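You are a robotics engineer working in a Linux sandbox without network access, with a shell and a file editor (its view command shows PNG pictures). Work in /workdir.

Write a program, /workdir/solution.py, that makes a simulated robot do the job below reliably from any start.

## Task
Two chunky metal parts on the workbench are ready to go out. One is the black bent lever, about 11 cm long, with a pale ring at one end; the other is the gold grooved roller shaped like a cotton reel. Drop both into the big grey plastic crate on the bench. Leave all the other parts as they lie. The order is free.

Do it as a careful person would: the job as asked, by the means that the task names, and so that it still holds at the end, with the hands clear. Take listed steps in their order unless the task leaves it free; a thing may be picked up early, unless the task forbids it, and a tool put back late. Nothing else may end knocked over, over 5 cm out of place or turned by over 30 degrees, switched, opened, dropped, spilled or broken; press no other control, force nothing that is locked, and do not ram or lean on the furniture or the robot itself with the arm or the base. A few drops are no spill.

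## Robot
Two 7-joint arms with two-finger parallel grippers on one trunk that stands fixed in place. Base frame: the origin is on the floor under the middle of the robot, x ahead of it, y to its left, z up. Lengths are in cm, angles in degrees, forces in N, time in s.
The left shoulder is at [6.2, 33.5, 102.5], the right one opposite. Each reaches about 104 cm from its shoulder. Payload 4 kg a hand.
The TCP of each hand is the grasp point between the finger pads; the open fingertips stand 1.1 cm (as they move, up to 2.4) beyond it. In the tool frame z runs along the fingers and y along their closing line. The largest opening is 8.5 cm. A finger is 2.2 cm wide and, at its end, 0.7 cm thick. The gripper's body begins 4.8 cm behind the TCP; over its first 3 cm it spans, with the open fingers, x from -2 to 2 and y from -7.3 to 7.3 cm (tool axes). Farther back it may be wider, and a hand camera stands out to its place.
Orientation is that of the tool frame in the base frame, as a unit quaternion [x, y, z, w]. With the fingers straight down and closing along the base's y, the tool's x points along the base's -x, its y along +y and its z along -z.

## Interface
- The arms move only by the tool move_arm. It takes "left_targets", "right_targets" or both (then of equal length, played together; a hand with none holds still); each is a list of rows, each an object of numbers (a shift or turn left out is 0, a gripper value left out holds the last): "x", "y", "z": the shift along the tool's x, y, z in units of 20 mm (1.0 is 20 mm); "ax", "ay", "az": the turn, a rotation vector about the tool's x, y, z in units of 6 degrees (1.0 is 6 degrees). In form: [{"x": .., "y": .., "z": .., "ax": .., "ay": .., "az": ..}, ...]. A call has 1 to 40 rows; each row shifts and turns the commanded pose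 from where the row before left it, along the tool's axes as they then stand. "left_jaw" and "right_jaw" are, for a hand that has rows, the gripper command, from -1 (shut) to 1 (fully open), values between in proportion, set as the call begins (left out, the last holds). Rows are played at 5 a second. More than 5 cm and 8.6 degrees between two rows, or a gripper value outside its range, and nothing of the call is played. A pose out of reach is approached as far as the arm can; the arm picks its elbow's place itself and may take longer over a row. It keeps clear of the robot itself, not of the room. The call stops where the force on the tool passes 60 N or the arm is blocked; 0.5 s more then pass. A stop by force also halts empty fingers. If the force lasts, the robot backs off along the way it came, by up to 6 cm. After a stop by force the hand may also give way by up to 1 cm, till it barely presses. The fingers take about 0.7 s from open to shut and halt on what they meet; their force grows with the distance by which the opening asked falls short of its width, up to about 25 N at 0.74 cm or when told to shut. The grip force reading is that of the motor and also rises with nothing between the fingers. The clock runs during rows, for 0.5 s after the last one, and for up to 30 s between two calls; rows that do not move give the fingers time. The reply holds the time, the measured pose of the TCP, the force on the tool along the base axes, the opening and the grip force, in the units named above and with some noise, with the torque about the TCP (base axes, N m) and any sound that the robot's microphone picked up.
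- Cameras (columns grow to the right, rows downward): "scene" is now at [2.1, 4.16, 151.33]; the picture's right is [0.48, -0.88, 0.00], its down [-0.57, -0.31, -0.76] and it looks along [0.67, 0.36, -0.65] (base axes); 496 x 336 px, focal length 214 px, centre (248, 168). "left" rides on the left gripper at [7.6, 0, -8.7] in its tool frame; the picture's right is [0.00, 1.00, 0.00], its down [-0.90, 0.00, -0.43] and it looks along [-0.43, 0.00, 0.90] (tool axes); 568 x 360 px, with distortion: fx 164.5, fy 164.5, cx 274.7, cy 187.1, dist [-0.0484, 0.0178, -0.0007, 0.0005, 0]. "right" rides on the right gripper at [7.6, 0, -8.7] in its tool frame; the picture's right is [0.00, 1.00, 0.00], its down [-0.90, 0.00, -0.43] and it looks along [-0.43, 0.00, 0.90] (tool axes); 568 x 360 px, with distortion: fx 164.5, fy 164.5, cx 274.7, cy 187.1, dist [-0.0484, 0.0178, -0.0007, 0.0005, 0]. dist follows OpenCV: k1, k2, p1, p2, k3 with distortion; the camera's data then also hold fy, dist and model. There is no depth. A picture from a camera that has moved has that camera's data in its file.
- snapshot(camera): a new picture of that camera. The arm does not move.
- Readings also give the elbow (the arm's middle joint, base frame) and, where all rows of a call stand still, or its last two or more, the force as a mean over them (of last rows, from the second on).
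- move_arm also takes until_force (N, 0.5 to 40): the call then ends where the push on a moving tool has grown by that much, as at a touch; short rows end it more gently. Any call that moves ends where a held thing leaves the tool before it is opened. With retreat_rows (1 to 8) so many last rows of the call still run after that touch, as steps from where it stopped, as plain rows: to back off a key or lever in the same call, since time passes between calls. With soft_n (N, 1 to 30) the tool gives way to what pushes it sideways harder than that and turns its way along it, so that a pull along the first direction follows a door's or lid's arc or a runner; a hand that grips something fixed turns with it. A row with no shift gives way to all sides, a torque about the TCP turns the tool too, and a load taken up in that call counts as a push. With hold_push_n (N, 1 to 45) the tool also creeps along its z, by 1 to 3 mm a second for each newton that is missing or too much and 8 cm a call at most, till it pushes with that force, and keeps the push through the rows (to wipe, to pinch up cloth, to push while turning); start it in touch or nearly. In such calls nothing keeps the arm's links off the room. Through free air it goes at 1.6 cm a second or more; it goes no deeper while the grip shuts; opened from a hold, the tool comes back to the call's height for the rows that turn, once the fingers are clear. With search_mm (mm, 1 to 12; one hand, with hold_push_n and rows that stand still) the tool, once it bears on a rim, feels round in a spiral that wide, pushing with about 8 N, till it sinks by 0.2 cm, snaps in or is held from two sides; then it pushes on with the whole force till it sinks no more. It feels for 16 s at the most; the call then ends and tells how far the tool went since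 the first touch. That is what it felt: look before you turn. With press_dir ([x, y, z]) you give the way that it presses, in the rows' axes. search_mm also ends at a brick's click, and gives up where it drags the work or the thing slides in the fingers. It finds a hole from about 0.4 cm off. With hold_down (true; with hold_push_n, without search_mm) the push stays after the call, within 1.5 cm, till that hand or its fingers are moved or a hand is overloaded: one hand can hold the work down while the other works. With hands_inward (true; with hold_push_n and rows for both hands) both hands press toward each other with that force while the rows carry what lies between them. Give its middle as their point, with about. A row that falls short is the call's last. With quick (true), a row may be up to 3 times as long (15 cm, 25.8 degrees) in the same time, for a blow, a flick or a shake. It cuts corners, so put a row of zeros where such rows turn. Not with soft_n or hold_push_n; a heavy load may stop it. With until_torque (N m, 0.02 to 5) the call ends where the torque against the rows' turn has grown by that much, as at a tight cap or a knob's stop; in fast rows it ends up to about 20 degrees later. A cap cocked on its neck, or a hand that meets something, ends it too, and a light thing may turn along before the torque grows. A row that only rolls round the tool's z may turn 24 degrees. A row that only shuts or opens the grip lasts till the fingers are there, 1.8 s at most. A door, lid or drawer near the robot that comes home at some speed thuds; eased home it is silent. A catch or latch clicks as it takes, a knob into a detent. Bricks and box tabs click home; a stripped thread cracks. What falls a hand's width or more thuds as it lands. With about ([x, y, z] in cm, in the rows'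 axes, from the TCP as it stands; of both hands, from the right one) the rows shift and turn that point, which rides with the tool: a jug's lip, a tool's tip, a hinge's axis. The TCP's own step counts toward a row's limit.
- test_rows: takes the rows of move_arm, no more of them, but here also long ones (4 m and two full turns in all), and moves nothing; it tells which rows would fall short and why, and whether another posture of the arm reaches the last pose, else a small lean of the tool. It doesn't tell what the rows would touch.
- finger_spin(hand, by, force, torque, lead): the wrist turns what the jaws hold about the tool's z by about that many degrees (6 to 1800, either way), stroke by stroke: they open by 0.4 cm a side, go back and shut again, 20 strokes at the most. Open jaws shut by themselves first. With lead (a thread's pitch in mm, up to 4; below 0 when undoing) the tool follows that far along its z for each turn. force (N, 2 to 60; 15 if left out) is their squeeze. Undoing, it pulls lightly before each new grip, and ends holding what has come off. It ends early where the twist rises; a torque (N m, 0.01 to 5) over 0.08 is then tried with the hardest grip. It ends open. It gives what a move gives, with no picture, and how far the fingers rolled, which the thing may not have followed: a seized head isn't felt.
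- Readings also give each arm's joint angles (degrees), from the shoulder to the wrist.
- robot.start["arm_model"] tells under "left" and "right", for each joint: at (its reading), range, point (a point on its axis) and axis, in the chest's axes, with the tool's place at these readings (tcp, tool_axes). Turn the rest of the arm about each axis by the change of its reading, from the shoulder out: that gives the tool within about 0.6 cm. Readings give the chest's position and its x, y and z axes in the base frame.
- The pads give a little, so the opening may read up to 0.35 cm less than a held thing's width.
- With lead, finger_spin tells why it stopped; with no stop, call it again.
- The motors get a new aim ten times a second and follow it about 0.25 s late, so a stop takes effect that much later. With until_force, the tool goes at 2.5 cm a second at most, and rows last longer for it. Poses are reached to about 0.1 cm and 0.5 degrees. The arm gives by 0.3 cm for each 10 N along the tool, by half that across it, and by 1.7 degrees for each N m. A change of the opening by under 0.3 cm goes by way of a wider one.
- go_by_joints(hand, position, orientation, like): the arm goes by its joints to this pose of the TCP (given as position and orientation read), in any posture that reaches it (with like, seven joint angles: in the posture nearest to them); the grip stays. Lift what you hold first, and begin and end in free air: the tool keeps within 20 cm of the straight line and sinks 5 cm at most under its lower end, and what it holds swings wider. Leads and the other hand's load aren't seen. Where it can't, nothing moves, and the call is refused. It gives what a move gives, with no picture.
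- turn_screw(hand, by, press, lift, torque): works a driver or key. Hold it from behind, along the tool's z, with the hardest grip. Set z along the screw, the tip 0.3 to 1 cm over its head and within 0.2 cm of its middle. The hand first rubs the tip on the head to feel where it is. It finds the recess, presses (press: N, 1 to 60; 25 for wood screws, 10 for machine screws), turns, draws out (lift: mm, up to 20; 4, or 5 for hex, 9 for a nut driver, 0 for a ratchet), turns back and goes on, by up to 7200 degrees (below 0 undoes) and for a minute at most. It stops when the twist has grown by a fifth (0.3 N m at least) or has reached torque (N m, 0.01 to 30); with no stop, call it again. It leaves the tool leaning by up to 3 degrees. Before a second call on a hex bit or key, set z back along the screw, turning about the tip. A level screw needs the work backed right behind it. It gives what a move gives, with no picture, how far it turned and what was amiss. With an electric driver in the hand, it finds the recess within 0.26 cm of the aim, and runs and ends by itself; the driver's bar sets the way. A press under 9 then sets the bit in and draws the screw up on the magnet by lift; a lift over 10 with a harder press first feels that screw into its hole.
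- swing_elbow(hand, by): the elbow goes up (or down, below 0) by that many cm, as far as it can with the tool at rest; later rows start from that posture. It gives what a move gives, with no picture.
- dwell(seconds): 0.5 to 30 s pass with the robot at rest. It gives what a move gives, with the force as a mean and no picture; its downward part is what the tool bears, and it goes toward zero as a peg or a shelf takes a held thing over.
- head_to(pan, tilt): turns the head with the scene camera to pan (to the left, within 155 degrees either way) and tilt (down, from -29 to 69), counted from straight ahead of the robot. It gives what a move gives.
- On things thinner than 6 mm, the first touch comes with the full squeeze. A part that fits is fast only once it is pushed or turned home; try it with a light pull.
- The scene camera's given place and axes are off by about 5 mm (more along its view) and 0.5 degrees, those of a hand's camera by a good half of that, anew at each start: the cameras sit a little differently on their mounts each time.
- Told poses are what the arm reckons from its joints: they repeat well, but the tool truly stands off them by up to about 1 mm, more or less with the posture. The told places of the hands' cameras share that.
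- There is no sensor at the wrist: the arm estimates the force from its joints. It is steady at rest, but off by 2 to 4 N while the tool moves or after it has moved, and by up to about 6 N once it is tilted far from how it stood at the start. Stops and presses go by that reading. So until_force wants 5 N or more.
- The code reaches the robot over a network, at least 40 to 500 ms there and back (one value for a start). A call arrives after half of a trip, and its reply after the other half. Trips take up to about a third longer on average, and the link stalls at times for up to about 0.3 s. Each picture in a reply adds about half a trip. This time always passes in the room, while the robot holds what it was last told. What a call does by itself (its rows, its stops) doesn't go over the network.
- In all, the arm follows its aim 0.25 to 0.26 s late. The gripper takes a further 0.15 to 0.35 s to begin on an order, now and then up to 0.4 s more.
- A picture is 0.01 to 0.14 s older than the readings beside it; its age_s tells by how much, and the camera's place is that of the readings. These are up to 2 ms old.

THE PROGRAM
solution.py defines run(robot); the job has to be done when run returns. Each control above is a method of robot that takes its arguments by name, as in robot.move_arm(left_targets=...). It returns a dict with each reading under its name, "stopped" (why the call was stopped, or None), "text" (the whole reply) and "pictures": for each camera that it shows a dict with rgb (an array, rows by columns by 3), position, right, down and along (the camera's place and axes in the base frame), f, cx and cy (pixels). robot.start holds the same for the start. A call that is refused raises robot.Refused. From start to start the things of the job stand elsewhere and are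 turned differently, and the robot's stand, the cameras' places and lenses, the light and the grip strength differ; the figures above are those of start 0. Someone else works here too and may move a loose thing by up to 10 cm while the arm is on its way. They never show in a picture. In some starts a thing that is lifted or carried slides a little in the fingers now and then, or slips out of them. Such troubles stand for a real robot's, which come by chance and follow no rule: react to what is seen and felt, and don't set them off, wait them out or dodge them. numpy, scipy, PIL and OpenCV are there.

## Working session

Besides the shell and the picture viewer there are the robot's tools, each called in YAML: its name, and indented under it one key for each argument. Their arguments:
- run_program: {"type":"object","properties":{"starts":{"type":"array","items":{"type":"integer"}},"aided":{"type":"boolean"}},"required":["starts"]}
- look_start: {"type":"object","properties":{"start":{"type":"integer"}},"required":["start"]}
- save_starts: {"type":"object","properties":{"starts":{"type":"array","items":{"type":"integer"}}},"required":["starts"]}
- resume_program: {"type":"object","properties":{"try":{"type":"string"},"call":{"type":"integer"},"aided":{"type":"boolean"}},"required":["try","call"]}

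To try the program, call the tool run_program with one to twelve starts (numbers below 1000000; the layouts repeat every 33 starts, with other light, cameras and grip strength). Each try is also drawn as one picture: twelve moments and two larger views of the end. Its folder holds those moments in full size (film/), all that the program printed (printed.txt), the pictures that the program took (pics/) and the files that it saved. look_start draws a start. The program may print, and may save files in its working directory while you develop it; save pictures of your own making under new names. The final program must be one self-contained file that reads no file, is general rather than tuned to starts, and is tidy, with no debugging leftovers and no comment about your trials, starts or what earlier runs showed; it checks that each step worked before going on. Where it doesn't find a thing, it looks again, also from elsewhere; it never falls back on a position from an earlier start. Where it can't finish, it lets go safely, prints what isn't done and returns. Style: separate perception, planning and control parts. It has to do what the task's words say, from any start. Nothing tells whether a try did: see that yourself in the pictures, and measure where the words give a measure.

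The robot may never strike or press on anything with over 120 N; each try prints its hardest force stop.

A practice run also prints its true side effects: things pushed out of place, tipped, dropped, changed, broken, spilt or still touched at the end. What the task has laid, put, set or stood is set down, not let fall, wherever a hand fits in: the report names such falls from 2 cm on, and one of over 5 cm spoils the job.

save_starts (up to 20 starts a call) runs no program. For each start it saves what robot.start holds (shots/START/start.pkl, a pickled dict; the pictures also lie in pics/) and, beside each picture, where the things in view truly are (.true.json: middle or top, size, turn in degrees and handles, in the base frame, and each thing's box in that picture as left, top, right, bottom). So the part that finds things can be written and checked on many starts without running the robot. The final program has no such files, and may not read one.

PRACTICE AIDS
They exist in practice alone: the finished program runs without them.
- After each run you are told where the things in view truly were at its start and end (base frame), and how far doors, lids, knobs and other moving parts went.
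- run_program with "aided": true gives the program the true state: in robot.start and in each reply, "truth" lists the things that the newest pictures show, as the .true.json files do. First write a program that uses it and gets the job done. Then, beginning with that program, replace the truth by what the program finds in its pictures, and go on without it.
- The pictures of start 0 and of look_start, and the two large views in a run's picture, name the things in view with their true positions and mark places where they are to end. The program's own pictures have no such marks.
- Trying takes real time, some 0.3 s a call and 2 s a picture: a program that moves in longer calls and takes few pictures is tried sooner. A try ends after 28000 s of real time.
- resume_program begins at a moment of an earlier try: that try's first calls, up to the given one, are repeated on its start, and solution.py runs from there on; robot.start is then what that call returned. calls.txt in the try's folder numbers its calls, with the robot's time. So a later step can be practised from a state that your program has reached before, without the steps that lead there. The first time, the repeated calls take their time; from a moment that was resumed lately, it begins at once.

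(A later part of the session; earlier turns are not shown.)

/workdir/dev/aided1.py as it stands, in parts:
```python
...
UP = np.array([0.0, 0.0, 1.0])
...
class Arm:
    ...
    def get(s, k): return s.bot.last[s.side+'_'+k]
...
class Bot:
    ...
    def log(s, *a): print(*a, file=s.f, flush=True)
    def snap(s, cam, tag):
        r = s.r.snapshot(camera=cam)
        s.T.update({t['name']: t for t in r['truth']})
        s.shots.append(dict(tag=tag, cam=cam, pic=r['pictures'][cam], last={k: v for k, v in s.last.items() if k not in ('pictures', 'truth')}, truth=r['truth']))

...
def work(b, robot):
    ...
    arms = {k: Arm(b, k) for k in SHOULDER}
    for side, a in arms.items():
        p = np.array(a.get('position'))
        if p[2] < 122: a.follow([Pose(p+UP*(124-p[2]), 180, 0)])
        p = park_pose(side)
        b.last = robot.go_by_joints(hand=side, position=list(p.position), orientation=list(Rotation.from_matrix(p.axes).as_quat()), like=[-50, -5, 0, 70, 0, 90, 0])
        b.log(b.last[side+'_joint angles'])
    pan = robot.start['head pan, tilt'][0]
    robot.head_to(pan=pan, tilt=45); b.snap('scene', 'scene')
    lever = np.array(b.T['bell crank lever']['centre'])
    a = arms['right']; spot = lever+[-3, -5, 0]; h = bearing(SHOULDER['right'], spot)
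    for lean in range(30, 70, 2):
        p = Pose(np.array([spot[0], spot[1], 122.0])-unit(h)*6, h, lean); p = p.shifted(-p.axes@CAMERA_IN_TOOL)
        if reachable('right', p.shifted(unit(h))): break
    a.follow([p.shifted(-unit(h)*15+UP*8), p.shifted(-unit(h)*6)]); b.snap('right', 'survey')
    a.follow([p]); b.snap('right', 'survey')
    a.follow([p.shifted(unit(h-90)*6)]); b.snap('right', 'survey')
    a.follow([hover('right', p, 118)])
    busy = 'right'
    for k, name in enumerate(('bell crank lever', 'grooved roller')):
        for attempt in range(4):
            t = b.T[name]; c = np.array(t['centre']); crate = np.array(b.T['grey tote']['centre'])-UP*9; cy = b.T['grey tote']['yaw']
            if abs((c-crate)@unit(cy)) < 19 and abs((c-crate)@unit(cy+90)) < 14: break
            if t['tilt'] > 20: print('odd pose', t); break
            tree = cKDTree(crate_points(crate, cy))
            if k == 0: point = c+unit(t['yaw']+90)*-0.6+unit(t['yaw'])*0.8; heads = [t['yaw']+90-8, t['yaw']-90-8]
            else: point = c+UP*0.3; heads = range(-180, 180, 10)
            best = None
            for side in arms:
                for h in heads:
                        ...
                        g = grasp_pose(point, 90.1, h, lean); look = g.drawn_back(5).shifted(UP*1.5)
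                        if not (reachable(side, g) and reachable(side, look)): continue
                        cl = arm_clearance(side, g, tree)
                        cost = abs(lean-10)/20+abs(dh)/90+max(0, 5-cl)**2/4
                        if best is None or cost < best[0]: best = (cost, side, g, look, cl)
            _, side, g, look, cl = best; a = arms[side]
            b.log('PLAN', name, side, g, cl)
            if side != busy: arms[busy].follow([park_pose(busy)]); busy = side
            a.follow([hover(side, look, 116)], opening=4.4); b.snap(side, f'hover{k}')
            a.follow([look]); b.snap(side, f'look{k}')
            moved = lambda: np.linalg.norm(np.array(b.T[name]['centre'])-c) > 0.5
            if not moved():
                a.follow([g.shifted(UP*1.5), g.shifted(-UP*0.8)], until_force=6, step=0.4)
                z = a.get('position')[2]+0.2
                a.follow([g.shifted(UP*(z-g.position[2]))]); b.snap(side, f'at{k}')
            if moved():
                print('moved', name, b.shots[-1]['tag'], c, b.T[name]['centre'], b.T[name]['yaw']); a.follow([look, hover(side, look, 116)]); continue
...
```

```bash
cd /workdir; cut -c1-200 runs/006_start4/log.txt | sed "s/'size.*'yaw/yaw/" | head -42; head -8 runs/006_start8/log.txt | cut -c1-200
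```

```text
[-47.0, -5.0, 2.9, 72.3, 0.4, 87.7, 0.1]
[-48.8, -4.8, 1.7, 72.1, -0.2, 87.9, 0.3]
right [ 65.7 -11.9 110.7] 20 30 err [-0.18  0.07 -0.27] t 23.3 J3 -37.8 dE [ 3.4 -6.9 -1.3] open 8.53 None []
right [ 71.4  -9.9 110.7] 20 30 err [-0.01  0.07 -0.02] t 25.1 J3 -35.3 dE [ 3.4 -6.5 -1.6] open 8.53 None []
right [ 73.4 -15.5 110.7] 20 30 err [ 0.06 -0.02  0.05] t 26.9 J3 -38.1 dE [ 2.7 -7.4 -1.7] open 8.53 None []
right [ 67.4 -11.3 118. ] 20 30 err [-0.05 -0.11 -0.04] t 29.0 J3 -37.9 dE [ 3.1 -6.2 -1.2] open 8.53 None []
PLAN bell crank lever left Pose(position=array([80.69202665, -2.78644675, 92.70900451]), heading=-8.0, lean=28) 5.999721061737074
right [ 30.6 -62.6 128.5] -50 25 err [0.05 0.2  0.22] t 33.8 J3 0.9 dE [-0.3 -0.4 -0. ] open 8.53 None []
left [ 69.2  -1.2 116. ] -8 28 err [ 0.06 -0.05  0.21] t 38.5 J3 -39.8 dE [ 3.7  3.2 -1.8] open 4.39 None []
left [78.4 -2.5 98.6] -8 28 err [ 0.13 -0.14  0.17] t 40.9 J3 -38.5 dE [ 3.4  4.5 -1.9] open 4.39 None []
left [80.7 -2.8 91.9] -8 28 err [-0.05  0.04  0.56] t 46.7 J3 -39.1 dE [ 3.   5.  -1.3] open 4.39 stopped in row 19 (left hand): the force on the tool changed by as much as was asked; the commanded po
left [80.7 -2.8 92.7] -8 28 err [ 0.05  0.01 -0.01] t 47.9 J3 -39.4 dE [ 3.2  4.3 -2.2] open 4.39 None []
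grip 2.31 32.6 [0.5, 0.3, 1.2]
left [78.4 -2.5 98.6] -8 28 err [ 0.04  0.06 -0.06] t 53.2 J3 -39.5 dE [ 3.5  4.7 -2. ] open 2.31 None []
{'name': 'bell crank lever', 'centre': [79.8, -1.9, 96.9], yaw': -89.0, 'tilt': 17, 'foot_top_z': [94.9, 98.9]}
PUT Pose(position=array([61.34040114, 21.1477596 , 93.31282954]), heading=np.float64(-12.626619073849424), lean=25) 4.4994110191877015
left [ 50.1  23.7 118. ] -13 25 err [-0.05 -0.11  0.05] t 59.3 J3 -57.3 dE [ 0.3  1.6 -0.1] open 2.29 None []
{'name': 'bell crank lever', 'centre': [51.4, 24.0, 116.2], yaw': -92.0, 'tilt': 18, 'foot_top_z': [113.8, 118.6]}
left [61.3 21.1 96.3] -13 25 err [-0.1  -0.05 -0.07] t 62.1 J3 -43.4 dE [ 3.1 10.  -2.1] open 2.24 None []
{'name': 'bell crank lever', 'centre': [62.6, 21.6, 94.4], yaw': -91.0, 'tilt': 19, 'foot_top_z': [91.8, 97.1]}
left [61.3 21.1 93.3] -13 25 err [ 0.03 -0.15  0.48] t 65.2 J3 -40.4 dE [ 2.7  9.9 -1.9] open 1.56 stopped in row 1 (left hand): the force on the tool changed by as much as was asked; the commanded po
grip 4.99 0.1 [-0.9, 0.6, -1.8]
left [ 57.2  22.1 102.4] -13 25 err [-0.05  0.16 -0.16] t 68.5 J3 -49.6 dE [ 2.7  8.8 -1.5] open 4.99 None []
left [ 50.1  23.7 118. ] -13 25 err [0.04 0.02 0.  ] t 71.0 J3 -59.6 dE [ 0.5  1.9 -0.1] open 4.99 None []
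PLAN grooved roller right Pose(position=array([ 68.78045534, -15.57990772,  92.62500737]), heading=20, lean=10) 18.231156872567674
left [ 30.6  62.6 128.5] 50 25 err [-0.09 -0.06  0.01] t 75.9 J3 -19.0 dE [ 0.8 -0.8 -0. ] open 4.99 None []
right [ 65.2 -16.9 116. ] 20 10 err [-0.08 -0.07  0.01] t 80.7 J3 -29.4 dE [ 1.7 -3.6 -0.9] open 4.45 None []
right [ 68.  -15.9  99. ] 20 10 err [ 0.09 -0.    0.12] t 83.2 J3 -29.3 dE [ 2.2 -6.3 -1.4] open 4.45 None []
right [ 68.8 -15.6  91.8] 20 10 err [-0.   -0.04  0.5 ] t 88.7 J3 -27.6 dE [ 2.1 -6.7 -1.2] open 4.45 stopped in row 19 (right hand): the force on the tool changed by as much as was asked; the command
right [ 68.8 -15.6  92.5] 20 10 err [-0.02 -0.01 -0.03] t 89.8 J3 -27.6 dE [ 2.4 -6.6 -1.6] open 4.45 None []
grip 2.65 32.8 [1.4, 0.1, 1.2]
right [ 68.  -15.9  99. ] 20 10 err [-0.11  0.05  0.01] t 95.0 J3 -28.1 dE [ 2.  -6.  -1.2] open 0.0 stopped in row 6 (right hand): the held thing left the tool; the commanded pose is now the measured
{'name': 'grooved roller', 'centre': [68.2, -14.6, 91.0], yaw': 118.0, 'tilt': 0, 'foot_top_z': [90.0, 92.1]}
PUT Pose(position=array([55.73778051, 28.39831073, 93.30329367]), heading=np.float64(66.45216303098407), lean=20) 4.8146497574140055
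{'name': 'grooved roller', 'centre': [68.2, -14.6, 91.0], yaw': 118.0, 'tilt': 0, 'foot_top_z': [90.0, 92.1]}
right [ 64.8 -17.  118. ] 20 10 err [-0.15  0.05  0.01] t 100.5 J3 -26.3 dE [ 0.8 -3.  -0.3] open 8.53 None []
PLAN grooved roller right Pose(position=array([ 67.98045534, -14.67990772,  92.62500737]), heading=20, lean=10) 17.32819611099286
right [ 64.4 -16.  116. ] 20 10 err [ 0.14 -0.09 -0.09] t 103.1 J3 -26.5 dE [ 1.8 -3.4 -1. ] open 4.39 None []
right [ 67.2 -15.   99. ] 20 10 err [0.03 0.01 0.14] t 105.5 J3 -27.7 dE [ 2.2 -5.9 -1.2] open 4.45 None []
right [ 68.  -14.7  91.8] 20 10 err [ 0.02 -0.    0.48] t 111.0 J3 -26.0 dE [ 2.1 -6.4 -1.1] open 4.39 stopped in row 19 (right hand): the force on the tool changed by as much as was asked; the comman
right [ 68.  -14.7  92.5] 20 10 err [0.03 0.02 0.04] t 112.0 J3 -26.2 dE [ 2.2 -6.3 -1.3] open 4.39 None []
grip 2.65 32.4 [-0.2, 1.5, -1.1]
left [ 37.4  33.5 124. ] 180 0 err [-0.07 -0.03  0.02] t 1.2 J3 -83.4 dE [  3.6 -12.7  -2.1] open 8.51 None []
[-55.6, -4.9, -4.2, 72.2, -0.9, 87.5, 1.2]
[-47.6, -4.9, 2.8, 72.3, -0.1, 87.6, 0.5]
right [ 38.8 -59.3 110.7] -38 30 err [-0.05  0.05 -0.04] t 21.7 J3 -5.9 dE [0.2 0.2 0. ] open 8.51 None []
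right [ 43.5 -63.  110.7] -38 30 err [ 0.01 -0.11  0.  ] t 23.0 J3 -6.2 dE [-0.4 -0.4 -0.1] open 8.51 None []
right [ 39.8 -67.7 110.7] -38 30 err [-0.1 -0.   0. ] t 24.2 J3 -1.6 dE [-0.5 -0.2 -0. ] open 8.51 None []
right [ 40.2 -60.4 118. ] -38 30 err [0.13 0.05 0.03] t 25.6 J3 -6.0 dE [0.2 0.  0.1] open 8.51 None []
```

View /workdir/runs/006_start16/film.png

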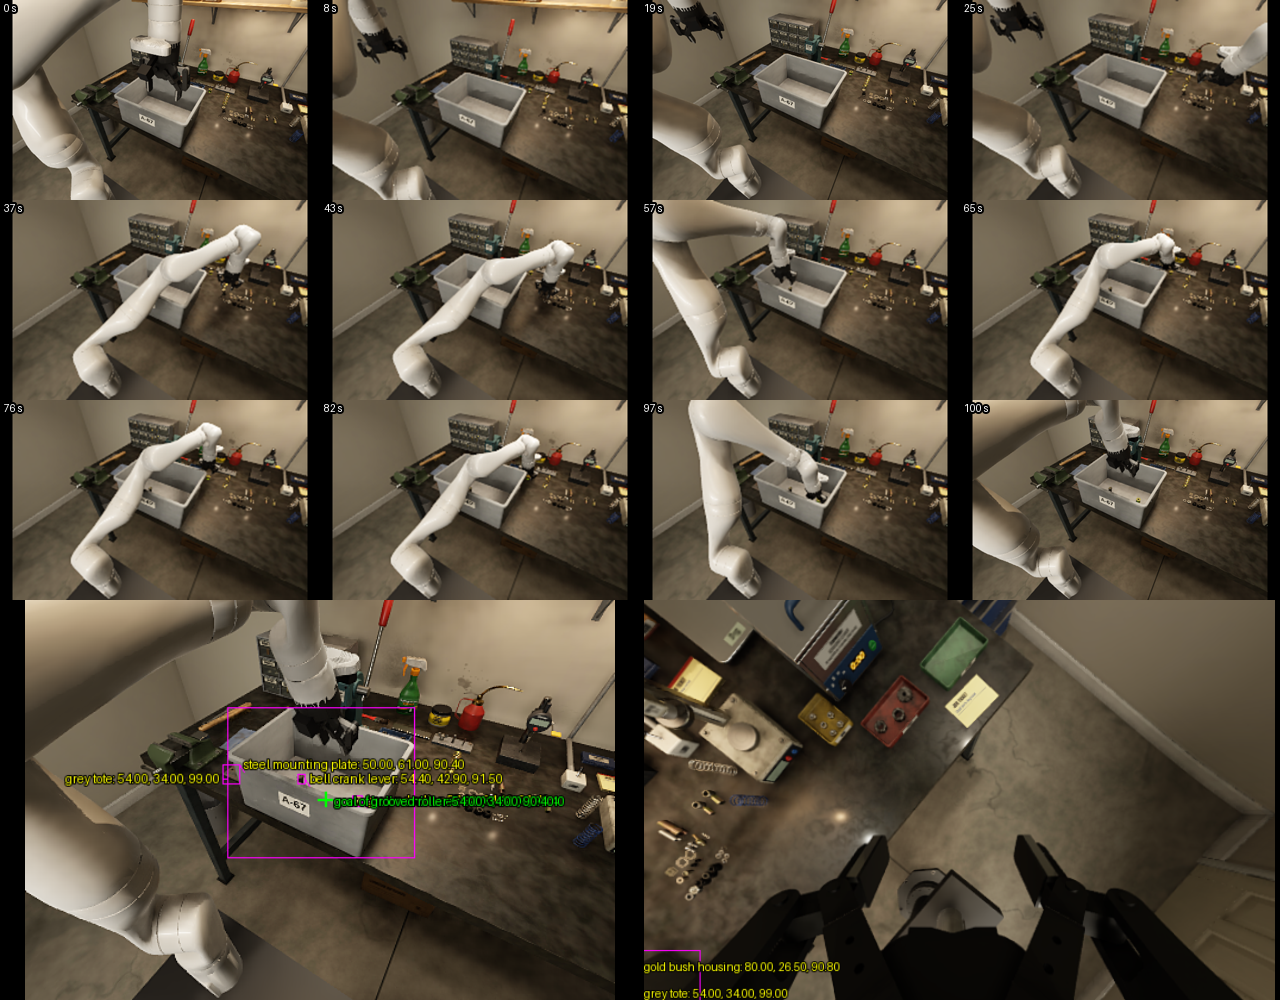

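```bash
cd /workdir; cat > dev/sheet.py <<'EOF'
import numpy as np, cv2
from PIL import Image
def sheet(ims, n, name='pics/a.png', labels=None, scale=1):
    ims=[cv2.resize(np.ascontiguousarray(i if i.ndim==3 else np.dstack([i]*3)),None,fx=scale,fy=scale,interpolation=cv2.INTER_CUBIC if scale>1 else cv2.INTER_AREA) for i in ims]
    h=max(i.shape[0] for i in ims); w=max(i.shape[1] for i in ims)
    out=np.zeros((h*((len(ims)+n-1)//n),w*n,3),np.uint8)
    for k,i in enumerate(ims):
        if labels: cv2.putText(i,str(labels[k]),(2,12),0,0.42,(0,255,255),1,cv2.LINE_AA)
        out[k//n*h:k//n*h+i.shape[0],k%n*w:k%n*w+i.shape[1]]=i
    Image.fromarray(out).save(name)
EOF
python3 -c "
import sys; sys.path.insert(0,'dev')
from sheet import *; import pickle
A=pickle.load(open('runs/006_start8/shots.pkl','rb'));B=pickle.load(open('runs/006_start16/shots.pkl','rb'))
S=[A[0],A[2]]+[s for s in B if s['tag'] in ('over0','done1','hover1')]
sheet([s['pic']['rgb'] for s in S],3,labels=[s['tag'] for s in S])
"
```

```text
(no output)
```

View /workdir/pics/a.png

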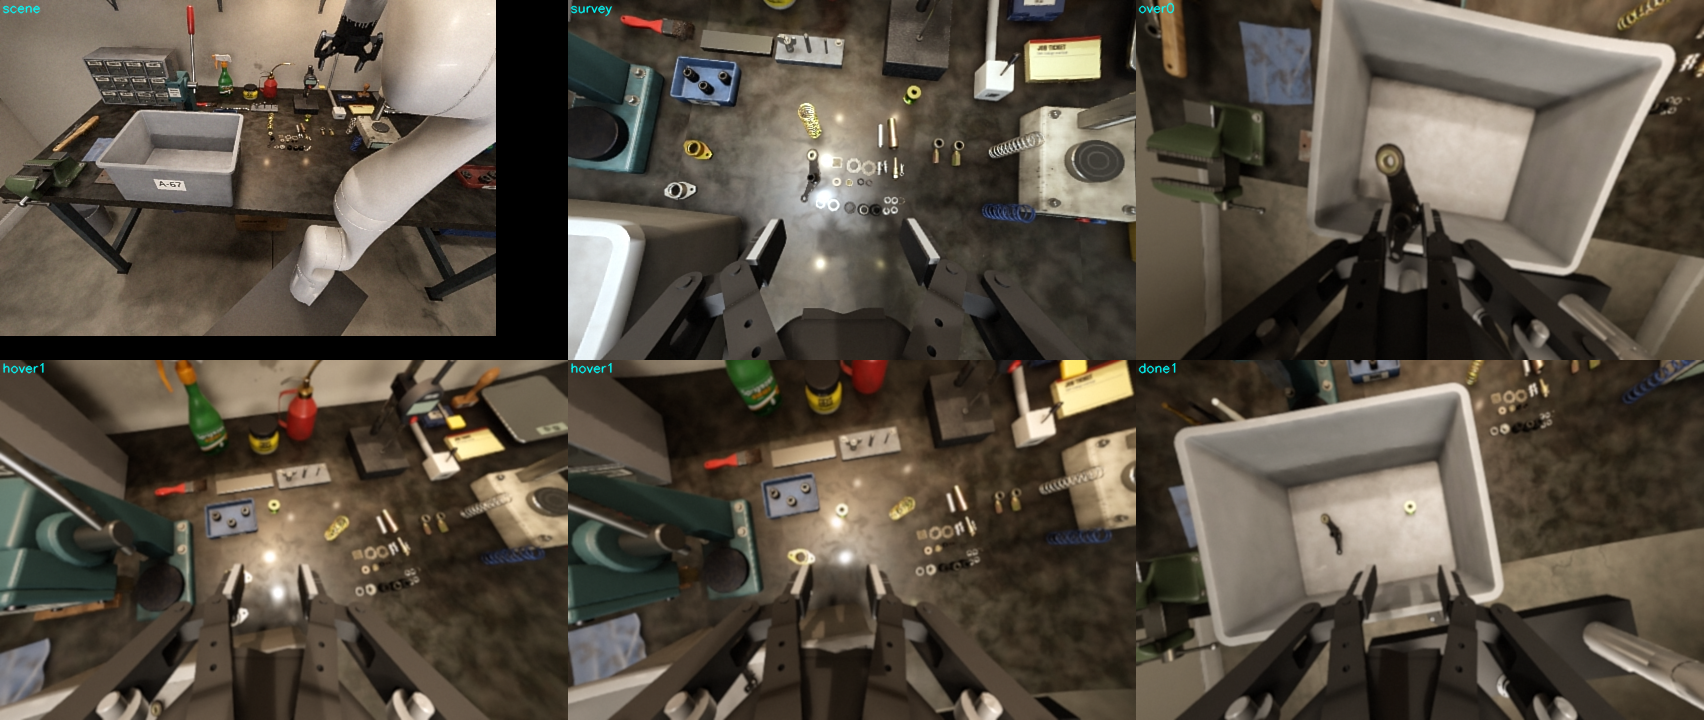

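```bash
cd /workdir; python3 - <<'EOF'
s=open('dev/aided1.py').read()
s=s.replace("crate = np.array(b.T['grey tote']['centre'])-UP*9; cy = b.T['grey tote']['yaw']","crate = np.array(b.T['spares box']['top'])-UP*0.4; cy = b.T['spares box']['yaw']")
s=s.replace("b.snap('scene', 'scene')\n","b.snap('scene', 'scene'); b.snap('left', 'park'); b.snap('right', 'park')\n")
s=s.replace("opening=4.4); b.snap(side, f'hover{k}')","opening=4.4); b.last = robot.swing_elbow(hand=side, by=5); b.log('swing', b.last['clock'], a.get('joint angles'), b.last['stopped']); b.snap(side, f'hover{k}')")
open('dev/aided1.py','w').write(s)
EOF
cp dev/aided1.py solution.py
```

```text
(no output)
```

run_program:
  starts: [2,3,5,6,7,8,9,11,13,17,25,31]
  aided: true

```text
start 2: the program ran to its end; ended at 108 s after 57 calls; force stops 0; side effects: none; picture: runs/007_start2/film.png
truly, at the start (base frame, cm): bell crank lever middle [77.1, -2.1, 91.1], turned -90.0 degrees; spares box top [54.0, 29.0, 90.4], turned -90.0 degrees; grey tote middle [54.0, 29.0, 99.0], turned -90.0 degrees; blue coil spring end middle [74.0, -37.5, 95.1], slid to -0.0 (shut 0.0, open 3.4); blue coil spring middle [74.0, -37.5, 91.7], turned -90.0 degrees
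truly, at the end (base frame, cm): bell crank lever middle [54.9, 21.6, 91.5], turned -106.0 degrees; spares box top [54.0, 29.0, 90.4], turned -90.0 degrees; grooved roller middle [57.2, 37.1, 91.4], turned 71.0 degrees; grey tote middle [54.0, 29.0, 99.0], turned -90.0 degrees; press ram middle [79.9, 37.0, 112.5], slid to -0.0 (shut 0.0, open 6.8); steel mounting plate middle [50.0, 56.0, 90.4], turned -90.0 degrees; press lever middle [89.0, 30.9, 122.6], turned to -0.0 degrees (shut 0.0, open 150.0)
truly, parts that move: blue coil spring end slides from 0 (shut) to 34 (open) mm: -0 at the start, -0 to -0 on the way, -0 at the end; vice tommy bar slides from -66 (shut) to 46 (open) mm: 0 at the start, 0 to 0 on the way, 0 at the end; vice screw turns from -2700 (shut) to 4140 (open) degrees: 0 at the start, 0 to 0 on the way, 0 at the end; vice jaw slides from -30 (shut) to 46 (open) mm: 0 at the start, 0 to 0 on the way, 0 at the end; gold coil spring end slides from 0 (shut) to 39 (open) mm: -0 at the start, -0 to -0 on the way, -0 at the end; press ram slides from 0 (shut) to 68 (open) mm: -0 at the start, -0 to -0 on the way, -0 at the end; press lever turns from 0 (shut) to 150 (open) degrees: -0 at the start, -0 to -0 on the way, -0 at the end
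bell crank lever left -8 20 20 [2.37, 2.37, 2.24, 2.24, 2.24]
grooved roller left -20 32 30 [2.68, 2.68, 2.68, 2.68, 2.68]

start 3: the program ran to its end; ended at 127 s after 66 calls; force stops 0; side effects: none; picture: runs/007_start3/film.png
truly, at the start (base frame, cm): bell crank lever middle [72.1, -7.1, 91.1], turned -90.0 degrees; spares box top [49.0, 24.0, 90.4], turned -90.0 degrees; grooved roller middle [85.1, 6.2, 91.0], turned 27.0 degrees; grey tote middle [49.0, 24.0, 99.0], turned -90.0 degrees
truly, at the end (base frame, cm): bell crank lever middle [45.6, 26.7, 91.5], turned -33.0 degrees; spares box top [49.0, 24.0, 90.4], turned -90.0 degrees; grooved roller middle [51.9, 32.0, 91.4], turned 70.0 degrees; grey tote middle [49.0, 24.0, 99.0], turned -90.0 degrees; vice jaw middle [36.9, 71.0, 95.3], slid to 0.0 (shut -3.0, open 4.6); vice tommy bar middle [29.0, 70.0, 94.0], slid to 0.0 (shut -6.6, open 4.6); vice screw middle [29.3, 71.0, 94.0], turned to 0.0 degrees (shut -2700.0, open 4140.0); press ram middle [74.9, 32.0, 112.5], slid to -0.0 (shut 0.0, open 6.8); steel mounting plate middle [45.0, 51.0, 90.4], turned -90.0 degrees; press lever middle [84.0, 25.9, 122.6], turned to -0.0 degrees (shut 0.0, open 150.0)
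truly, parts that move: vice jaw slides from -30 (shut) to 46 (open) mm: 0 at the start, 0 to 0 on the way, 0 at the end; vice tommy bar slides from -66 (shut) to 46 (open) mm: 0 at the start, 0 to 0 on the way, 0 at the end; vice screw turns from -2700 (shut) to 4140 (open) degrees: 0 at the start, 0 to 0 on the way, 0 at the end; gold coil spring end slides from 0 (shut) to 39 (open) mm: -0 at the start, -0 to 11.1 on the way, -0 at the end; press ram slides from 0 (shut) to 68 (open) mm: -0 at the start, -0 to -0 on the way, -0 at the end; press lever turns from 0 (shut) to 150 (open) degrees: -0 at the start, -0 to -0 on the way, -0 at the end
bell crank lever right -8 10 10 [2.43, 2.35, 2.35, 2.35, 2.35]
moved grooved roller at1 [85.1  6.2 91. ] [90.2, -0.3, 91.0] 36.0
grooved roller right 20 38 35 [2.67, 2.67, 2.67, 2.67, 2.67]

start 5: the program ran to its end; ended at 120 s after 70 calls; force stops 0; side effects: coil spring tipped; coil spring was pushed out of place; picture: runs/007_start5/film.png
truly, at the start (base frame, cm): bell crank lever middle [77.1, 2.9, 91.1], turned -90.0 degrees; spares box top [54.0, 34.0, 90.4], turned -90.0 degrees; grooved roller middle [93.0, -6.4, 91.0], turned 14.0 degrees; grey tote middle [54.0, 34.0, 99.0], turned -90.0 degrees; blue coil spring end middle [74.0, -32.5, 95.1], slid to -0.0 (shut 0.0, open 3.4); blue coil spring middle [74.0, -32.5, 91.7], turned -90.0 degrees
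truly, at the end (base frame, cm): bell crank lever middle [54.4, 42.9, 91.5], turned -76.0 degrees; spares box top [54.0, 34.0, 90.4], turned -90.0 degrees; grooved roller middle [57.0, 34.1, 91.4], turned 49.0 degrees; grey tote middle [54.0, 34.0, 99.0], turned -90.0 degrees; vice tommy bar middle [34.0, 80.0, 94.0], slid to 0.0 (shut -6.6, open 4.6); vice screw middle [34.3, 81.0, 94.0], turned to 0.0 degrees (shut -2700.0, open 4140.0); vice jaw middle [41.9, 81.0, 95.3], slid to 0.0 (shut -3.0, open 4.6); press ram middle [79.9, 42.0, 112.5], slid to -0.0 (shut 0.0, open 6.8); spacer ring middle [72.1, 0.5, 90.3], turned -90.0 degrees; steel mounting plate middle [50.0, 61.0, 90.4], turned -90.0 degrees; 22 mm lock nut middle [72.1, -2.0, 90.5], turned -12.0 degrees
truly, parts that move: blue coil spring end slides from 0 (shut) to 34 (open) mm: -0 at the start, -0 to -0 on the way, -0 at the end; vice tommy bar slides from -66 (shut) to 46 (open) mm: 0 at the start, 0 to 0 on the way, 0 at the end; vice screw turns from -2700 (shut) to 4140 (open) degrees: 0 at the start, 0 to 0 on the way, 0 at the end; vice jaw slides from -30 (shut) to 46 (open) mm: 0 at the start, 0 to 0 on the way, 0 at the end; gold coil spring end slides from 0 (shut) to 39 (open) mm: -0 at the start, -0 to -0 on the way, -0 at the end; press ram slides from 0 (shut) to 68 (open) mm: -0 at the start, -0 to -0 on the way, -0 at the end; press lever turns from 0 (shut) to 150 (open) degrees: -0 at the start, -0 to -0 on the way, -0 at the end; gauge power button slides from 0 (shut) to 3 (open) mm: -0 at the start, -0 to -0 on the way, -0 at the end
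bell crank lever left -8 16 15 [2.37, 2.37, 2.37, 2.37, 2.37]
moved grooved roller look1 [93.  -6.4 91. ] [90.2, -2.0, 91.0] 17.0
moved grooved roller look1 [90.2 -2.  91. ] [89.5, -0.8, 91.0] 17.0
grooved roller right 20 36 35 [2.66, 2.66, 2.66, 2.66, 2.66]

start 6: the program ran to its end; ended at 87 s after 56 calls; force stops 0; side effects: none; picture: runs/007_start6/film.png
truly, at the start (base frame, cm): bell crank lever middle [72.1, -7.1, 91.1], turned -90.0 degrees; spares box top [49.0, 24.0, 90.4], turned -90.0 degrees; grooved roller middle [63.2, -27.8, 91.0], turned 146.0 degrees; grey tote middle [49.0, 24.0, 99.0], turned -90.0 degrees; steel mounting plate middle [45.0, 51.0, 90.4], turned -90.0 degrees; press ram middle [74.9, 32.0, 112.5], slid to -0.0 (shut 0.0, open 6.8); vice jaw middle [36.9, 71.0, 95.3], slid to 0.0 (shut -3.0, open 4.6); vice tommy bar middle [29.0, 70.0, 94.0], slid to 0.0 (shut -6.6, open 4.6); vice screw middle [29.3, 71.0, 94.0], turned to 0.0 degrees (shut -2700.0, open 4140.0); wiping rag middle [60.7, 62.9, 90.1], its own corners [[52.5, 69.2, 90.1], [54.6, 55.0, 90.2], [68.8, 56.6, 90.6], [67.3, 70.8, 90.2]], 100% lying open
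truly, at the end (base frame, cm): bell crank lever middle [45.7, 26.9, 91.5], turned -31.0 degrees; spares box top [49.0, 24.0, 90.4], turned -90.0 degrees; grooved roller middle [45.9, 17.9, 91.4], turned -172.0 degrees; grey tote middle [49.0, 24.0, 99.0], turned -90.0 degrees; vice jaw middle [36.9, 71.0, 95.3], slid to 0.0 (shut -3.0, open 4.6); vice tommy bar middle [29.0, 70.0, 94.0], slid to 0.0 (shut -6.6, open 4.6); vice screw middle [29.3, 71.0, 94.0], turned to 0.0 degrees (shut -2700.0, open 4140.0); press ram middle [74.9, 32.0, 112.5], slid to -0.0 (shut 0.0, open 6.8); steel mounting plate middle [45.0, 51.0, 90.4], turned -90.0 degrees; press lever middle [84.0, 25.9, 122.6], turned to -0.0 degrees (shut 0.0, open 150.0); spacer ring middle [67.1, -9.5, 90.3], turned -90.0 degrees
truly, parts that move: press ram slides from 0 (shut) to 68 (open) mm: -0 at the start, -0 to -0 on the way, -0 at the end; vice jaw slides from -30 (shut) to 46 (open) mm: 0 at the start, 0 to 0 on the way, 0 at the end; vice tommy bar slides from -66 (shut) to 46 (open) mm: 0 at the start, 0 to 0 on the way, 0 at the end; vice screw turns from -2700 (shut) to 4140 (open) degrees: 0 at the start, 0 to 0 on the way, 0 at the end; gold coil spring end slides from 0 (shut) to 39 (open) mm: -0 at the start, -0 to -0 on the way, -0 at the end; press lever turns from 0 (shut) to 150 (open) degrees: -0 at the start, -0 to -0 on the way, -0 at the end; blue coil spring end slides from 0 (shut) to 34 (open) mm: -0 at the start, -0 to -0 on the way, -0 at the end
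bell crank lever right -8 10 10 [2.44, 2.44, 2.44, 2.44, 2.44]
grooved roller right 10 10 10 [2.64, 2.64, 2.64, 2.64, 2.64]

start 7: the program ran to its end; ended at 112 s after 58 calls; force stops 0; side effects: none; picture: runs/007_start7/film.png
truly, at the start (base frame, cm): bell crank lever middle [77.1, 2.9, 91.1], turned -90.0 degrees; spares box top [54.0, 34.0, 90.4], turned -90.0 degrees; grooved roller middle [72.3, 9.8, 91.0], turned -80.0 degrees; grey tote middle [54.0, 34.0, 99.0], turned -90.0 degrees; blue coil spring end middle [74.0, -32.5, 95.1], slid to -0.0 (shut 0.0, open 3.4); blue coil spring middle [74.0, -32.5, 91.7], turned -90.0 degrees
truly, at the end (base frame, cm): bell crank lever middle [54.6, 42.9, 91.5], turned -74.0 degrees; spares box top [54.0, 34.0, 90.4], turned -90.0 degrees; grooved roller middle [53.9, 29.7, 91.4], turned -58.0 degrees; grey tote middle [54.0, 34.0, 99.0], turned -90.0 degrees; press ram middle [79.9, 42.0, 112.5], slid to -0.0 (shut 0.0, open 6.8); vice tommy bar middle [34.0, 80.0, 94.0], slid to 0.0 (shut -6.6, open 4.6); vice screw middle [34.3, 81.0, 94.0], turned to 0.0 degrees (shut -2700.0, open 4140.0); vice jaw middle [41.9, 81.0, 95.3], slid to 0.0 (shut -3.0, open 4.6); spacer ring middle [72.1, 0.5, 90.3], turned -90.0 degrees; steel mounting plate middle [50.0, 61.0, 90.4], turned -90.0 degrees; 22 mm lock nut middle [72.1, -2.0, 90.5], turned -12.0 degrees
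truly, parts that move: blue coil spring end slides from 0 (shut) to 34 (open) mm: -0 at the start, -0 to -0 on the way, -0 at the end; vice tommy bar slides from -66 (shut) to 46 (open) mm: 0 at the start, 0 to 0 on the way, 0 at the end; vice screw turns from -2700 (shut) to 4140 (open) degrees: 0 at the start, 0 to 0 on the way, 0 at the end; vice jaw slides from -30 (shut) to 46 (open) mm: 0 at the start, 0 to 0 on the way, 0 at the end; gold coil spring end slides from 0 (shut) to 39 (open) mm: -0 at the start, -0 to -0 on the way, -0 at the end; press ram slides from 0 (shut) to 68 (open) mm: -0 at the start, -0 to -0 on the way, -0 at the end; press lever turns from 0 (shut) to 150 (open) degrees: -0 at the start, -0 to -0 on the way, -0 at the end
bell crank lever left -8 16 15 [2.37, 2.37, 2.37, 2.37, 2.37]
grooved roller right 30 22 20 [2.64, 2.64, 2.64, 2.64, 2.64]

start 8: the program ran to its end; ended at 102 s after 71 calls; force stops 0; side effects: none; picture: runs/007_start8/film.png
truly, at the start (base frame, cm): bell crank lever middle [53.0, -63.1, 91.1], turned -135.0 degrees; spares box top [58.7, -24.7, 90.4], turned -135.0 degrees; grooved roller middle [53.2, -88.9, 91.0], turned -5.0 degrees
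truly, at the end (base frame, cm): bell crank lever middle [59.8, -19.0, 91.5], turned -75.0 degrees; spares box top [58.7, -24.7, 90.4], turned -135.0 degrees; grooved roller middle [53.6, -25.5, 91.4], turned 53.0 degrees; grey tote middle [58.7, -24.7, 99.0], turned -135.0 degrees; press lever middle [84.8, -48.1, 122.6], turned to -0.0 degrees (shut 0.0, open 150.0); steel mounting plate middle [75.0, -2.8, 90.4], turned -135.0 degrees
truly, parts that move: blue coil spring end slides from 0 (shut) to 34 (open) mm: -0 at the start, -0 to -0 on the way, -0 at the end; gold coil spring end slides from 0 (shut) to 39 (open) mm: -0 at the start, -0 to -0 on the way, -0 at the end; press ram slides from 0 (shut) to 68 (open) mm: -0 at the start, -0 to -0 on the way, -0 at the end; press lever turns from 0 (shut) to 150 (open) degrees: -0 at the start, -0 to -0 on the way, -0 at the end; vice jaw slides from -30 (shut) to 46 (open) mm: 0 at the start, 0 to 0 on the way, 0 at the end; gauge plunger slides from 0 (shut) to 36 (open) mm: -0 at the start, -0 to -0 on the way, -0 at the end; bench lamp switch turns from 0 (shut) to 50 (open) degrees: -0 at the start, -0 to -0 on the way, -0 at the end; silver coil spring end slides from 0 (shut) to 36 (open) mm: -0 at the start, -0 to -0 on the way, -0 at the end
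lost None [51.23, -62.24, 98.94]
{'name': 'bell crank lever', 'centre': [51.2, -60.9, 91.1], 'size': [3.6, 10.6, 2.8], 'yaw': -127.0, 'tilt': 15, 'foot_top_z': [89.1, 93.0]}
bell crank lever right -53 10 10 [2.32, 0.0]
bell crank lever right -45 10 10 [2.43, 2.43, 2.43, 2.43, 2.39]
grooved roller right -50 10 10 [2.64, 2.64, 2.64, 2.64, 2.64]

start 9: the program ran to its end; ended at 84 s after 55 calls; force stops 0; side effects: none; picture: runs/007_start9/film.png
truly, at the start (base frame, cm): bell crank lever middle [72.1, -2.1, 91.1], turned -90.0 degrees; spares box top [46.5, 26.2, 90.4], turned 88.0 degrees; grooved roller middle [64.9, -25.5, 91.0], turned 9.0 degrees; grey tote middle [46.5, 26.2, 99.0], turned 88.0 degrees
truly, at the end (base frame, cm): bell crank lever middle [46.0, 21.2, 91.5], turned -35.0 degrees; spares box top [46.5, 26.2, 90.4], turned 88.0 degrees; grooved roller middle [46.5, 30.0, 91.4], turned 57.0 degrees; grey tote middle [46.5, 26.2, 99.0], turned 88.0 degrees; press ram middle [74.9, 37.0, 112.5], slid to -0.0 (shut 0.0, open 6.8); vice jaw middle [36.9, 76.0, 95.3], slid to 0.0 (shut -3.0, open 4.6); vice tommy bar middle [29.0, 75.0, 94.0], slid to 0.0 (shut -6.6, open 4.6); vice screw middle [29.3, 76.0, 94.0], turned to 0.0 degrees (shut -2700.0, open 4140.0); steel mounting plate middle [45.0, 56.0, 90.4], turned -90.0 degrees; press lever middle [84.0, 30.9, 122.6], turned to -0.0 degrees (shut 0.0, open 150.0); gold bush housing middle [75.0, 21.5, 90.8], turned -110.0 degrees; grey bush housing middle [56.0, 56.0, 90.8], turned -86.0 degrees
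truly, parts that move: vice jaw slides from -30 (shut) to 46 (open) mm: 0 at the start, 0 to 0 on the way, 0 at the end; vice tommy bar slides from -66 (shut) to 46 (open) mm: 0 at the start, 0 to 0 on the way, 0 at the end; vice screw turns from -2700 (shut) to 4140 (open) degrees: 0 at the start, 0 to 0 on the way, 0 at the end; gold coil spring end slides from 0 (shut) to 39 (open) mm: -0 at the start, -0 to -0 on the way, -0 at the end; blue coil spring end slides from 0 (shut) to 34 (open) mm: -0 at the start, -0 to -0 on the way, -0 at the end; press ram slides from 0 (shut) to 68 (open) mm: -0 at the start, -0 to -0 on the way, -0 at the end; press lever turns from 0 (shut) to 150 (open) degrees: -0 at the start, -0 to -0 on the way, -0 at the end; silver coil spring end slides from 0 (shut) to 36 (open) mm: -0 at the start, -0 to -0 on the way, -0 at the end
bell crank lever right -8 10 10 [2.44, 2.44, 2.44, 2.44, 2.44]
grooved roller right 10 10 15 [2.63, 2.63, 2.63, 2.63, 2.63]

start 11: the program ran to its end; ended at 86 s after 55 calls; force stops 0; side effects: none; picture: runs/007_start11/film.png
truly, at the start (base frame, cm): bell crank lever middle [82.1, -7.1, 91.1], turned -90.0 degrees; spares box top [59.0, 24.0, 90.4], turned -90.0 degrees; grooved roller middle [91.1, 5.8, 91.0], turned -39.0 degrees; grey tote middle [59.0, 24.0, 99.0], turned -90.0 degrees
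truly, at the end (base frame, cm): bell crank lever middle [58.6, 26.9, 91.5], turned -35.0 degrees; spares box top [59.0, 24.0, 90.4], turned -90.0 degrees; grooved roller middle [61.4, 17.8, 91.4], turned -52.0 degrees; grey tote middle [59.0, 24.0, 99.0], turned -90.0 degrees; vice tommy bar middle [39.0, 70.0, 94.0], slid to 0.0 (shut -6.6, open 4.6); vice screw middle [39.3, 71.0, 94.0], turned to 0.0 degrees (shut -2700.0, open 4140.0); vice jaw middle [46.9, 71.0, 95.3], slid to 0.0 (shut -3.0, open 4.6); press ram middle [84.9, 32.0, 112.5], slid to -0.0 (shut 0.0, open 6.8); spacer ring middle [77.1, -9.5, 90.3], turned -90.0 degrees; 22 mm lock nut middle [77.1, -12.0, 90.5], turned -12.0 degrees
truly, parts that move: vice tommy bar slides from -66 (shut) to 46 (open) mm: 0 at the start, 0 to 0 on the way, 0 at the end; vice screw turns from -2700 (shut) to 4140 (open) degrees: 0 at the start, 0 to 0 on the way, 0 at the end; vice jaw slides from -30 (shut) to 46 (open) mm: 0 at the start, 0 to 0 on the way, 0 at the end; gold coil spring end slides from 0 (shut) to 39 (open) mm: -0 at the start, -0 to -0 on the way, -0 at the end; press ram slides from 0 (shut) to 68 (open) mm: -0 at the start, -0 to -0 on the way, -0 at the end; press lever turns from 0 (shut) to 150 (open) degrees: -0 at the start, -0 to -0 on the way, -0 at the end
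bell crank lever right -8 22 20 [2.36, 2.36, 2.36, 2.36, 2.36]
grooved roller right 40 48 25 [2.64, 2.64, 2.64, 2.64, 2.64]

start 13: the program ran to its end; ended at 103 s after 63 calls; force stops 0; side effects: none; picture: runs/007_start13/film.png
truly, at the start (base frame, cm): bell crank lever middle [77.1, 2.9, 91.1], turned -90.0 degrees; spares box top [54.0, 34.0, 90.4], turned -90.0 degrees; grooved roller middle [91.0, -3.9, 91.0], turned -22.0 degrees; grey tote middle [54.0, 34.0, 99.0], turned -90.0 degrees
truly, at the end (base frame, cm): bell crank lever middle [54.3, 42.9, 91.5], turned -77.0 degrees; spares box top [54.0, 34.0, 90.4], turned -90.0 degrees; grooved roller middle [57.0, 33.9, 91.4], turned 45.0 degrees; grey tote middle [54.0, 34.0, 99.0], turned -90.0 degrees; vice tommy bar middle [34.0, 80.0, 94.0], slid to 0.0 (shut -6.6, open 4.6); vice screw middle [34.3, 81.0, 94.0], turned to 0.0 degrees (shut -2700.0, open 4140.0); vice jaw middle [41.9, 81.0, 95.3], slid to 0.0 (shut -3.0, open 4.6); press ram middle [79.9, 42.0, 112.5], slid to -0.0 (shut 0.0, open 6.8); spacer ring middle [72.1, 0.5, 90.3], turned -90.0 degrees; steel mounting plate middle [50.0, 61.0, 90.4], turned -90.0 degrees; 22 mm lock nut middle [72.1, -2.0, 90.5], turned -12.0 degrees; ribbed rubber bush middle [71.9, -5.1, 90.8], turned -70.0 degrees
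truly, parts that move: vice tommy bar slides from -66 (shut) to 46 (open) mm: 0 at the start, 0 to 0 on the way, 0 at the end; vice screw turns from -2700 (shut) to 4140 (open) degrees: 0 at the start, 0 to 0 on the way, 0 at the end; vice jaw slides from -30 (shut) to 46 (open) mm: 0 at the start, 0 to 0 on the way, 0 at the end; gold coil spring end slides from 0 (shut) to 39 (open) mm: -0 at the start, -0 to -0 on the way, -0 at the end; press ram slides from 0 (shut) to 68 (open) mm: -0 at the start, -0 to -0 on the way, -0 at the end; press lever turns from 0 (shut) to 150 (open) degrees: -0 at the start, -0 to -0 on the way, -0 at the end; gauge power button slides from 0 (shut) to 3 (open) mm: -0 at the start, -0 to -0 on the way, -0 at the end; gauge lifting lever turns from 0 (shut) to 42 (open) degrees: -0 at the start, -0 to -0 on the way, -0 at the end
bell crank lever left -8 16 15 [2.4, 2.37, 2.37, 2.37, 2.37]
moved grooved roller look1 [91.  -3.9 91. ] [93.5, -10.4, 91.0] 2.0
grooved roller right 10 38 35 [2.64, 2.64, 2.64, 2.64, 2.64]

start 17: the program ran to its end; ended at 117 s after 59 calls; force stops 0; side effects: none; picture: runs/007_start17/film.png
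truly, at the start (base frame, cm): bell crank lever middle [72.1, 2.9, 91.1], turned -90.0 degrees; spares box top [49.0, 34.0, 90.4], turned -90.0 degrees; grooved roller middle [66.5, 9.8, 91.0], turned -117.0 degrees; blue coil spring end middle [69.0, -32.5, 95.1], slid to -0.0 (shut 0.0, open 3.4); grey tote middle [49.0, 34.0, 99.0], turned -90.0 degrees; blue coil spring middle [69.0, -32.5, 91.7], turned -90.0 degrees
truly, at the end (base frame, cm): bell crank lever middle [49.1, 40.9, 91.5], turned -69.0 degrees; spares box top [49.0, 34.0, 90.4], turned -90.0 degrees; grooved roller middle [48.9, 30.0, 91.4], turned -99.0 degrees; grey tote middle [49.0, 34.0, 99.0], turned -90.0 degrees; press ram middle [74.9, 42.0, 112.5], slid to -0.0 (shut 0.0, open 6.8); vice jaw middle [36.9, 81.0, 95.3], slid to 0.0 (shut -3.0, open 4.6); vice tommy bar middle [29.0, 80.0, 94.0], slid to 0.0 (shut -6.6, open 4.6); vice screw middle [29.3, 81.0, 94.0], turned to 0.0 degrees (shut -2700.0, open 4140.0); gold bush housing middle [75.0, 26.5, 90.8], turned -110.0 degrees; steel mounting plate middle [45.0, 61.0, 90.4], turned -90.0 degrees; press lever middle [84.0, 35.9, 122.6], turned to -0.0 degrees (shut 0.0, open 150.0); spacer ring middle [67.1, 0.5, 90.3], turned -90.0 degrees; 22 mm lock nut middle [67.1, -2.0, 90.5], turned -12.0 degrees
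truly, parts that move: blue coil spring end slides from 0 (shut) to 34 (open) mm: -0 at the start, -0 to -0 on the way, -0 at the end; vice jaw slides from -30 (shut) to 46 (open) mm: 0 at the start, 0 to 0 on the way, 0 at the end; vice tommy bar slides from -66 (shut) to 46 (open) mm: 0 at the start, 0 to 0 on the way, 0 at the end; vice screw turns from -2700 (shut) to 4140 (open) degrees: 0 at the start, 0 to 0 on the way, 0 at the end; gold coil spring end slides from 0 (shut) to 39 (open) mm: -0 at the start, -0 to -0 on the way, -0 at the end; press ram slides from 0 (shut) to 68 (open) mm: -0 at the start, -0 to -0 on the way, -0 at the end; press lever turns from 0 (shut) to 150 (open) degrees: -0 at the start, -0 to -0 on the way, -0 at the end
bell crank lever left -8 10 10 [2.42, 2.42, 2.42, 2.42, 2.42]
grooved roller right 40 14 15 [2.62, 2.62, 2.62, 2.62, 2.62]

start 25: the program ran to its end; ended at 85 s after 50 calls; force stops 0; side effects: none; picture: runs/007_start25/film.png
truly, at the start (base frame, cm): bell crank lever middle [82.1, -7.1, 91.1], turned -90.0 degrees; spares box top [59.0, 24.0, 90.4], turned -90.0 degrees; grooved roller middle [82.5, -27.9, 91.0], turned 165.0 degrees; grey tote middle [59.0, 24.0, 99.0], turned -90.0 degrees
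truly, at the end (base frame, cm): spares box top [59.0, 24.0, 90.4], turned -90.0 degrees; grooved roller middle [66.5, -5.7, 91.0], turned 133.0 degrees; blue coil spring end middle [79.0, -42.5, 95.1], slid to -0.0 (shut 0.0, open 3.4); ribbed rubber bush middle [76.9, -20.0, 90.8], turned -90.0 degrees; ribbed rubber bush middle [76.8, -17.7, 90.8], turned -43.0 degrees; cable clamp pin middle [85.2, -23.1, 90.6], turned -88.0 degrees; ribbed rubber bush middle [76.9, -15.1, 90.8], turned -70.0 degrees; big ball stud middle [85.1, -20.0, 90.7], turned -87.0 degrees; small ball stud middle [85.5, -21.2, 90.5], turned -78.0 degrees; blue coil spring middle [79.0, -42.5, 91.7], turned -90.0 degrees; lipped nylon washer middle [84.9, -18.1, 90.1], turned -90.0 degrees; thin rod end middle [89.6, -31.0, 90.8], turned -90.0 degrees; nylon end cap middle [81.5, -14.5, 90.6], turned -90.0 degrees; thick rod end middle [89.5, -35.0, 90.8], turned -90.0 degrees; silver coil spring end middle [91.0, -43.5, 95.4], slid to -0.0 (shut 0.0, open 3.6); 22 mm lock nut middle [77.1, -12.0, 90.5], turned -12.0 degrees
truly, parts that move: vice tommy bar slides from -66 (shut) to 46 (open) mm: 0 at the start, 0 to 0 on the way, 0 at the end; vice screw turns from -2700 (shut) to 4140 (open) degrees: 0 at the start, 0 to 0 on the way, 0 at the end; vice jaw slides from -30 (shut) to 46 (open) mm: 0 at the start, 0 to 0 on the way, 0 at the end; gold coil spring end slides from 0 (shut) to 39 (open) mm: -0 at the start, -0 to -0 on the way, -0 at the end; press ram slides from 0 (shut) to 68 (open) mm: -0 at the start, -0 to -0 on the way, -0 at the end; press lever turns from 0 (shut) to 150 (open) degrees: -0 at the start, -0 to -0 on the way, -0 at the end; blue coil spring end slides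 from 0 (shut) to 34 (open) mm: -0 at the start, -0 to -0 on the way, -0 at the end; silver coil spring end slides from 0 (shut) to 36 (open) mm: -0 at the start, -0 to -0 on the way, -0 at the end
bell crank lever right -8 22 20 [2.31, 2.31, 1.56, 1.56, 1.56]
lost stopped in row 16 (right hand): the held thing left the tool; the commanded pose is now the measured one [58.48, 4.29, 118.02]
{'name': 'grooved roller', 'centre': [66.5, -5.7, 91.0], 'size': [2.7, 2.7, 2.1], 'yaw': 133.0, 'tilt': 180, 'foot_top_z': [90.0, 92.1]}
grooved roller right 0 16 15 [2.65, 2.65, 0.0]
odd pose {'name': 'grooved roller', 'centre': [66.5, -5.7, 91.0], 'size': [2.7, 2.7, 2.1], 'yaw': 133.0, 'tilt': 180, 'foot_top_z': [90.0, 92.1]}

start 31: the program ran to its end; ended at 97 s after 53 calls; force stops 0; side effects: none; picture: runs/007_start31/film.png
truly, at the start (base frame, cm): bell crank lever middle [82.1, -2.1, 91.1], turned -90.0 degrees; spares box top [59.0, 29.0, 90.4], turned -90.0 degrees; grooved roller middle [73.5, -0.3, 91.0], turned 165.0 degrees; grey tote middle [59.0, 29.0, 99.0], turned -90.0 degrees
truly, at the end (base frame, cm): bell crank lever middle [69.1, -3.6, 91.7], turned 174.0 degrees; spares box top [59.0, 29.0, 90.4], turned -90.0 degrees; grooved roller middle [55.8, 22.8, 91.4], turned -152.0 degrees; grey tote middle [59.0, 29.0, 99.0], turned -90.0 degrees; silver bush housing middle [76.5, 23.5, 90.8], turned -78.0 degrees; vice tommy bar middle [39.0, 75.0, 94.0], slid to 0.0 (shut -6.6, open 4.6); vice screw middle [39.3, 76.0, 94.0], turned to 0.0 degrees (shut -2700.0, open 4140.0); press ram middle [84.9, 37.0, 112.5], slid to -0.0 (shut 0.0, open 6.8); vice jaw middle [46.9, 76.0, 95.3], slid to 0.0 (shut -3.0, open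 4.6); spacer ring middle [77.1, -4.5, 90.3], turned -90.0 degrees; gold bush housing middle [85.0, 21.5, 90.8], turned -110.0 degrees; 22 mm lock nut middle [77.1, -7.0, 90.5], turned -12.0 degrees; press lever middle [94.0, 30.9, 122.6], turned to -0.0 degrees (shut 0.0, open 150.0)
truly, parts that move: vice tommy bar slides from -66 (shut) to 46 (open) mm: 0 at the start, 0 to 0 on the way, 0 at the end; vice screw turns from -2700 (shut) to 4140 (open) degrees: 0 at the start, 0 to 0 on the way, 0 at the end; vice jaw slides from -30 (shut) to 46 (open) mm: 0 at the start, 0 to 0 on the way, 0 at the end; gold coil spring end slides from 0 (shut) to 39 (open) mm: -0 at the start, -0 to -0 on the way, -0 at the end; press ram slides from 0 (shut) to 68 (open) mm: -0 at the start, -0 to -0 on the way, -0 at the end; press lever turns from 0 (shut) to 150 (open) degrees: -0 at the start, -0 to -0 on the way, -0 at the end
lost stopped in row 9 (left hand): the held thing left the tool; the commanded pose is now the measured one [65.15, 3.57, 118.28]
{'name': 'bell crank lever', 'centre': [71.0, -3.5, 91.9], 'size': [3.6, 10.6, 2.8], 'yaw': -34.0, 'tilt': 42, 'foot_top_z': [88.0, 95.8]}
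bell crank lever left -8 28 25 [2.35, 2.35, 0.0]
odd pose {'name': 'bell crank lever', 'centre': [71.0, -3.5, 91.9], 'size': [3.6, 10.6, 2.8], 'yaw': -34.0, 'tilt': 42, 'foot_top_z': [88.0, 95.8]}
grooved roller right 20 14 15 [2.55, 2.55, 2.55, 2.55, 2.55]
```

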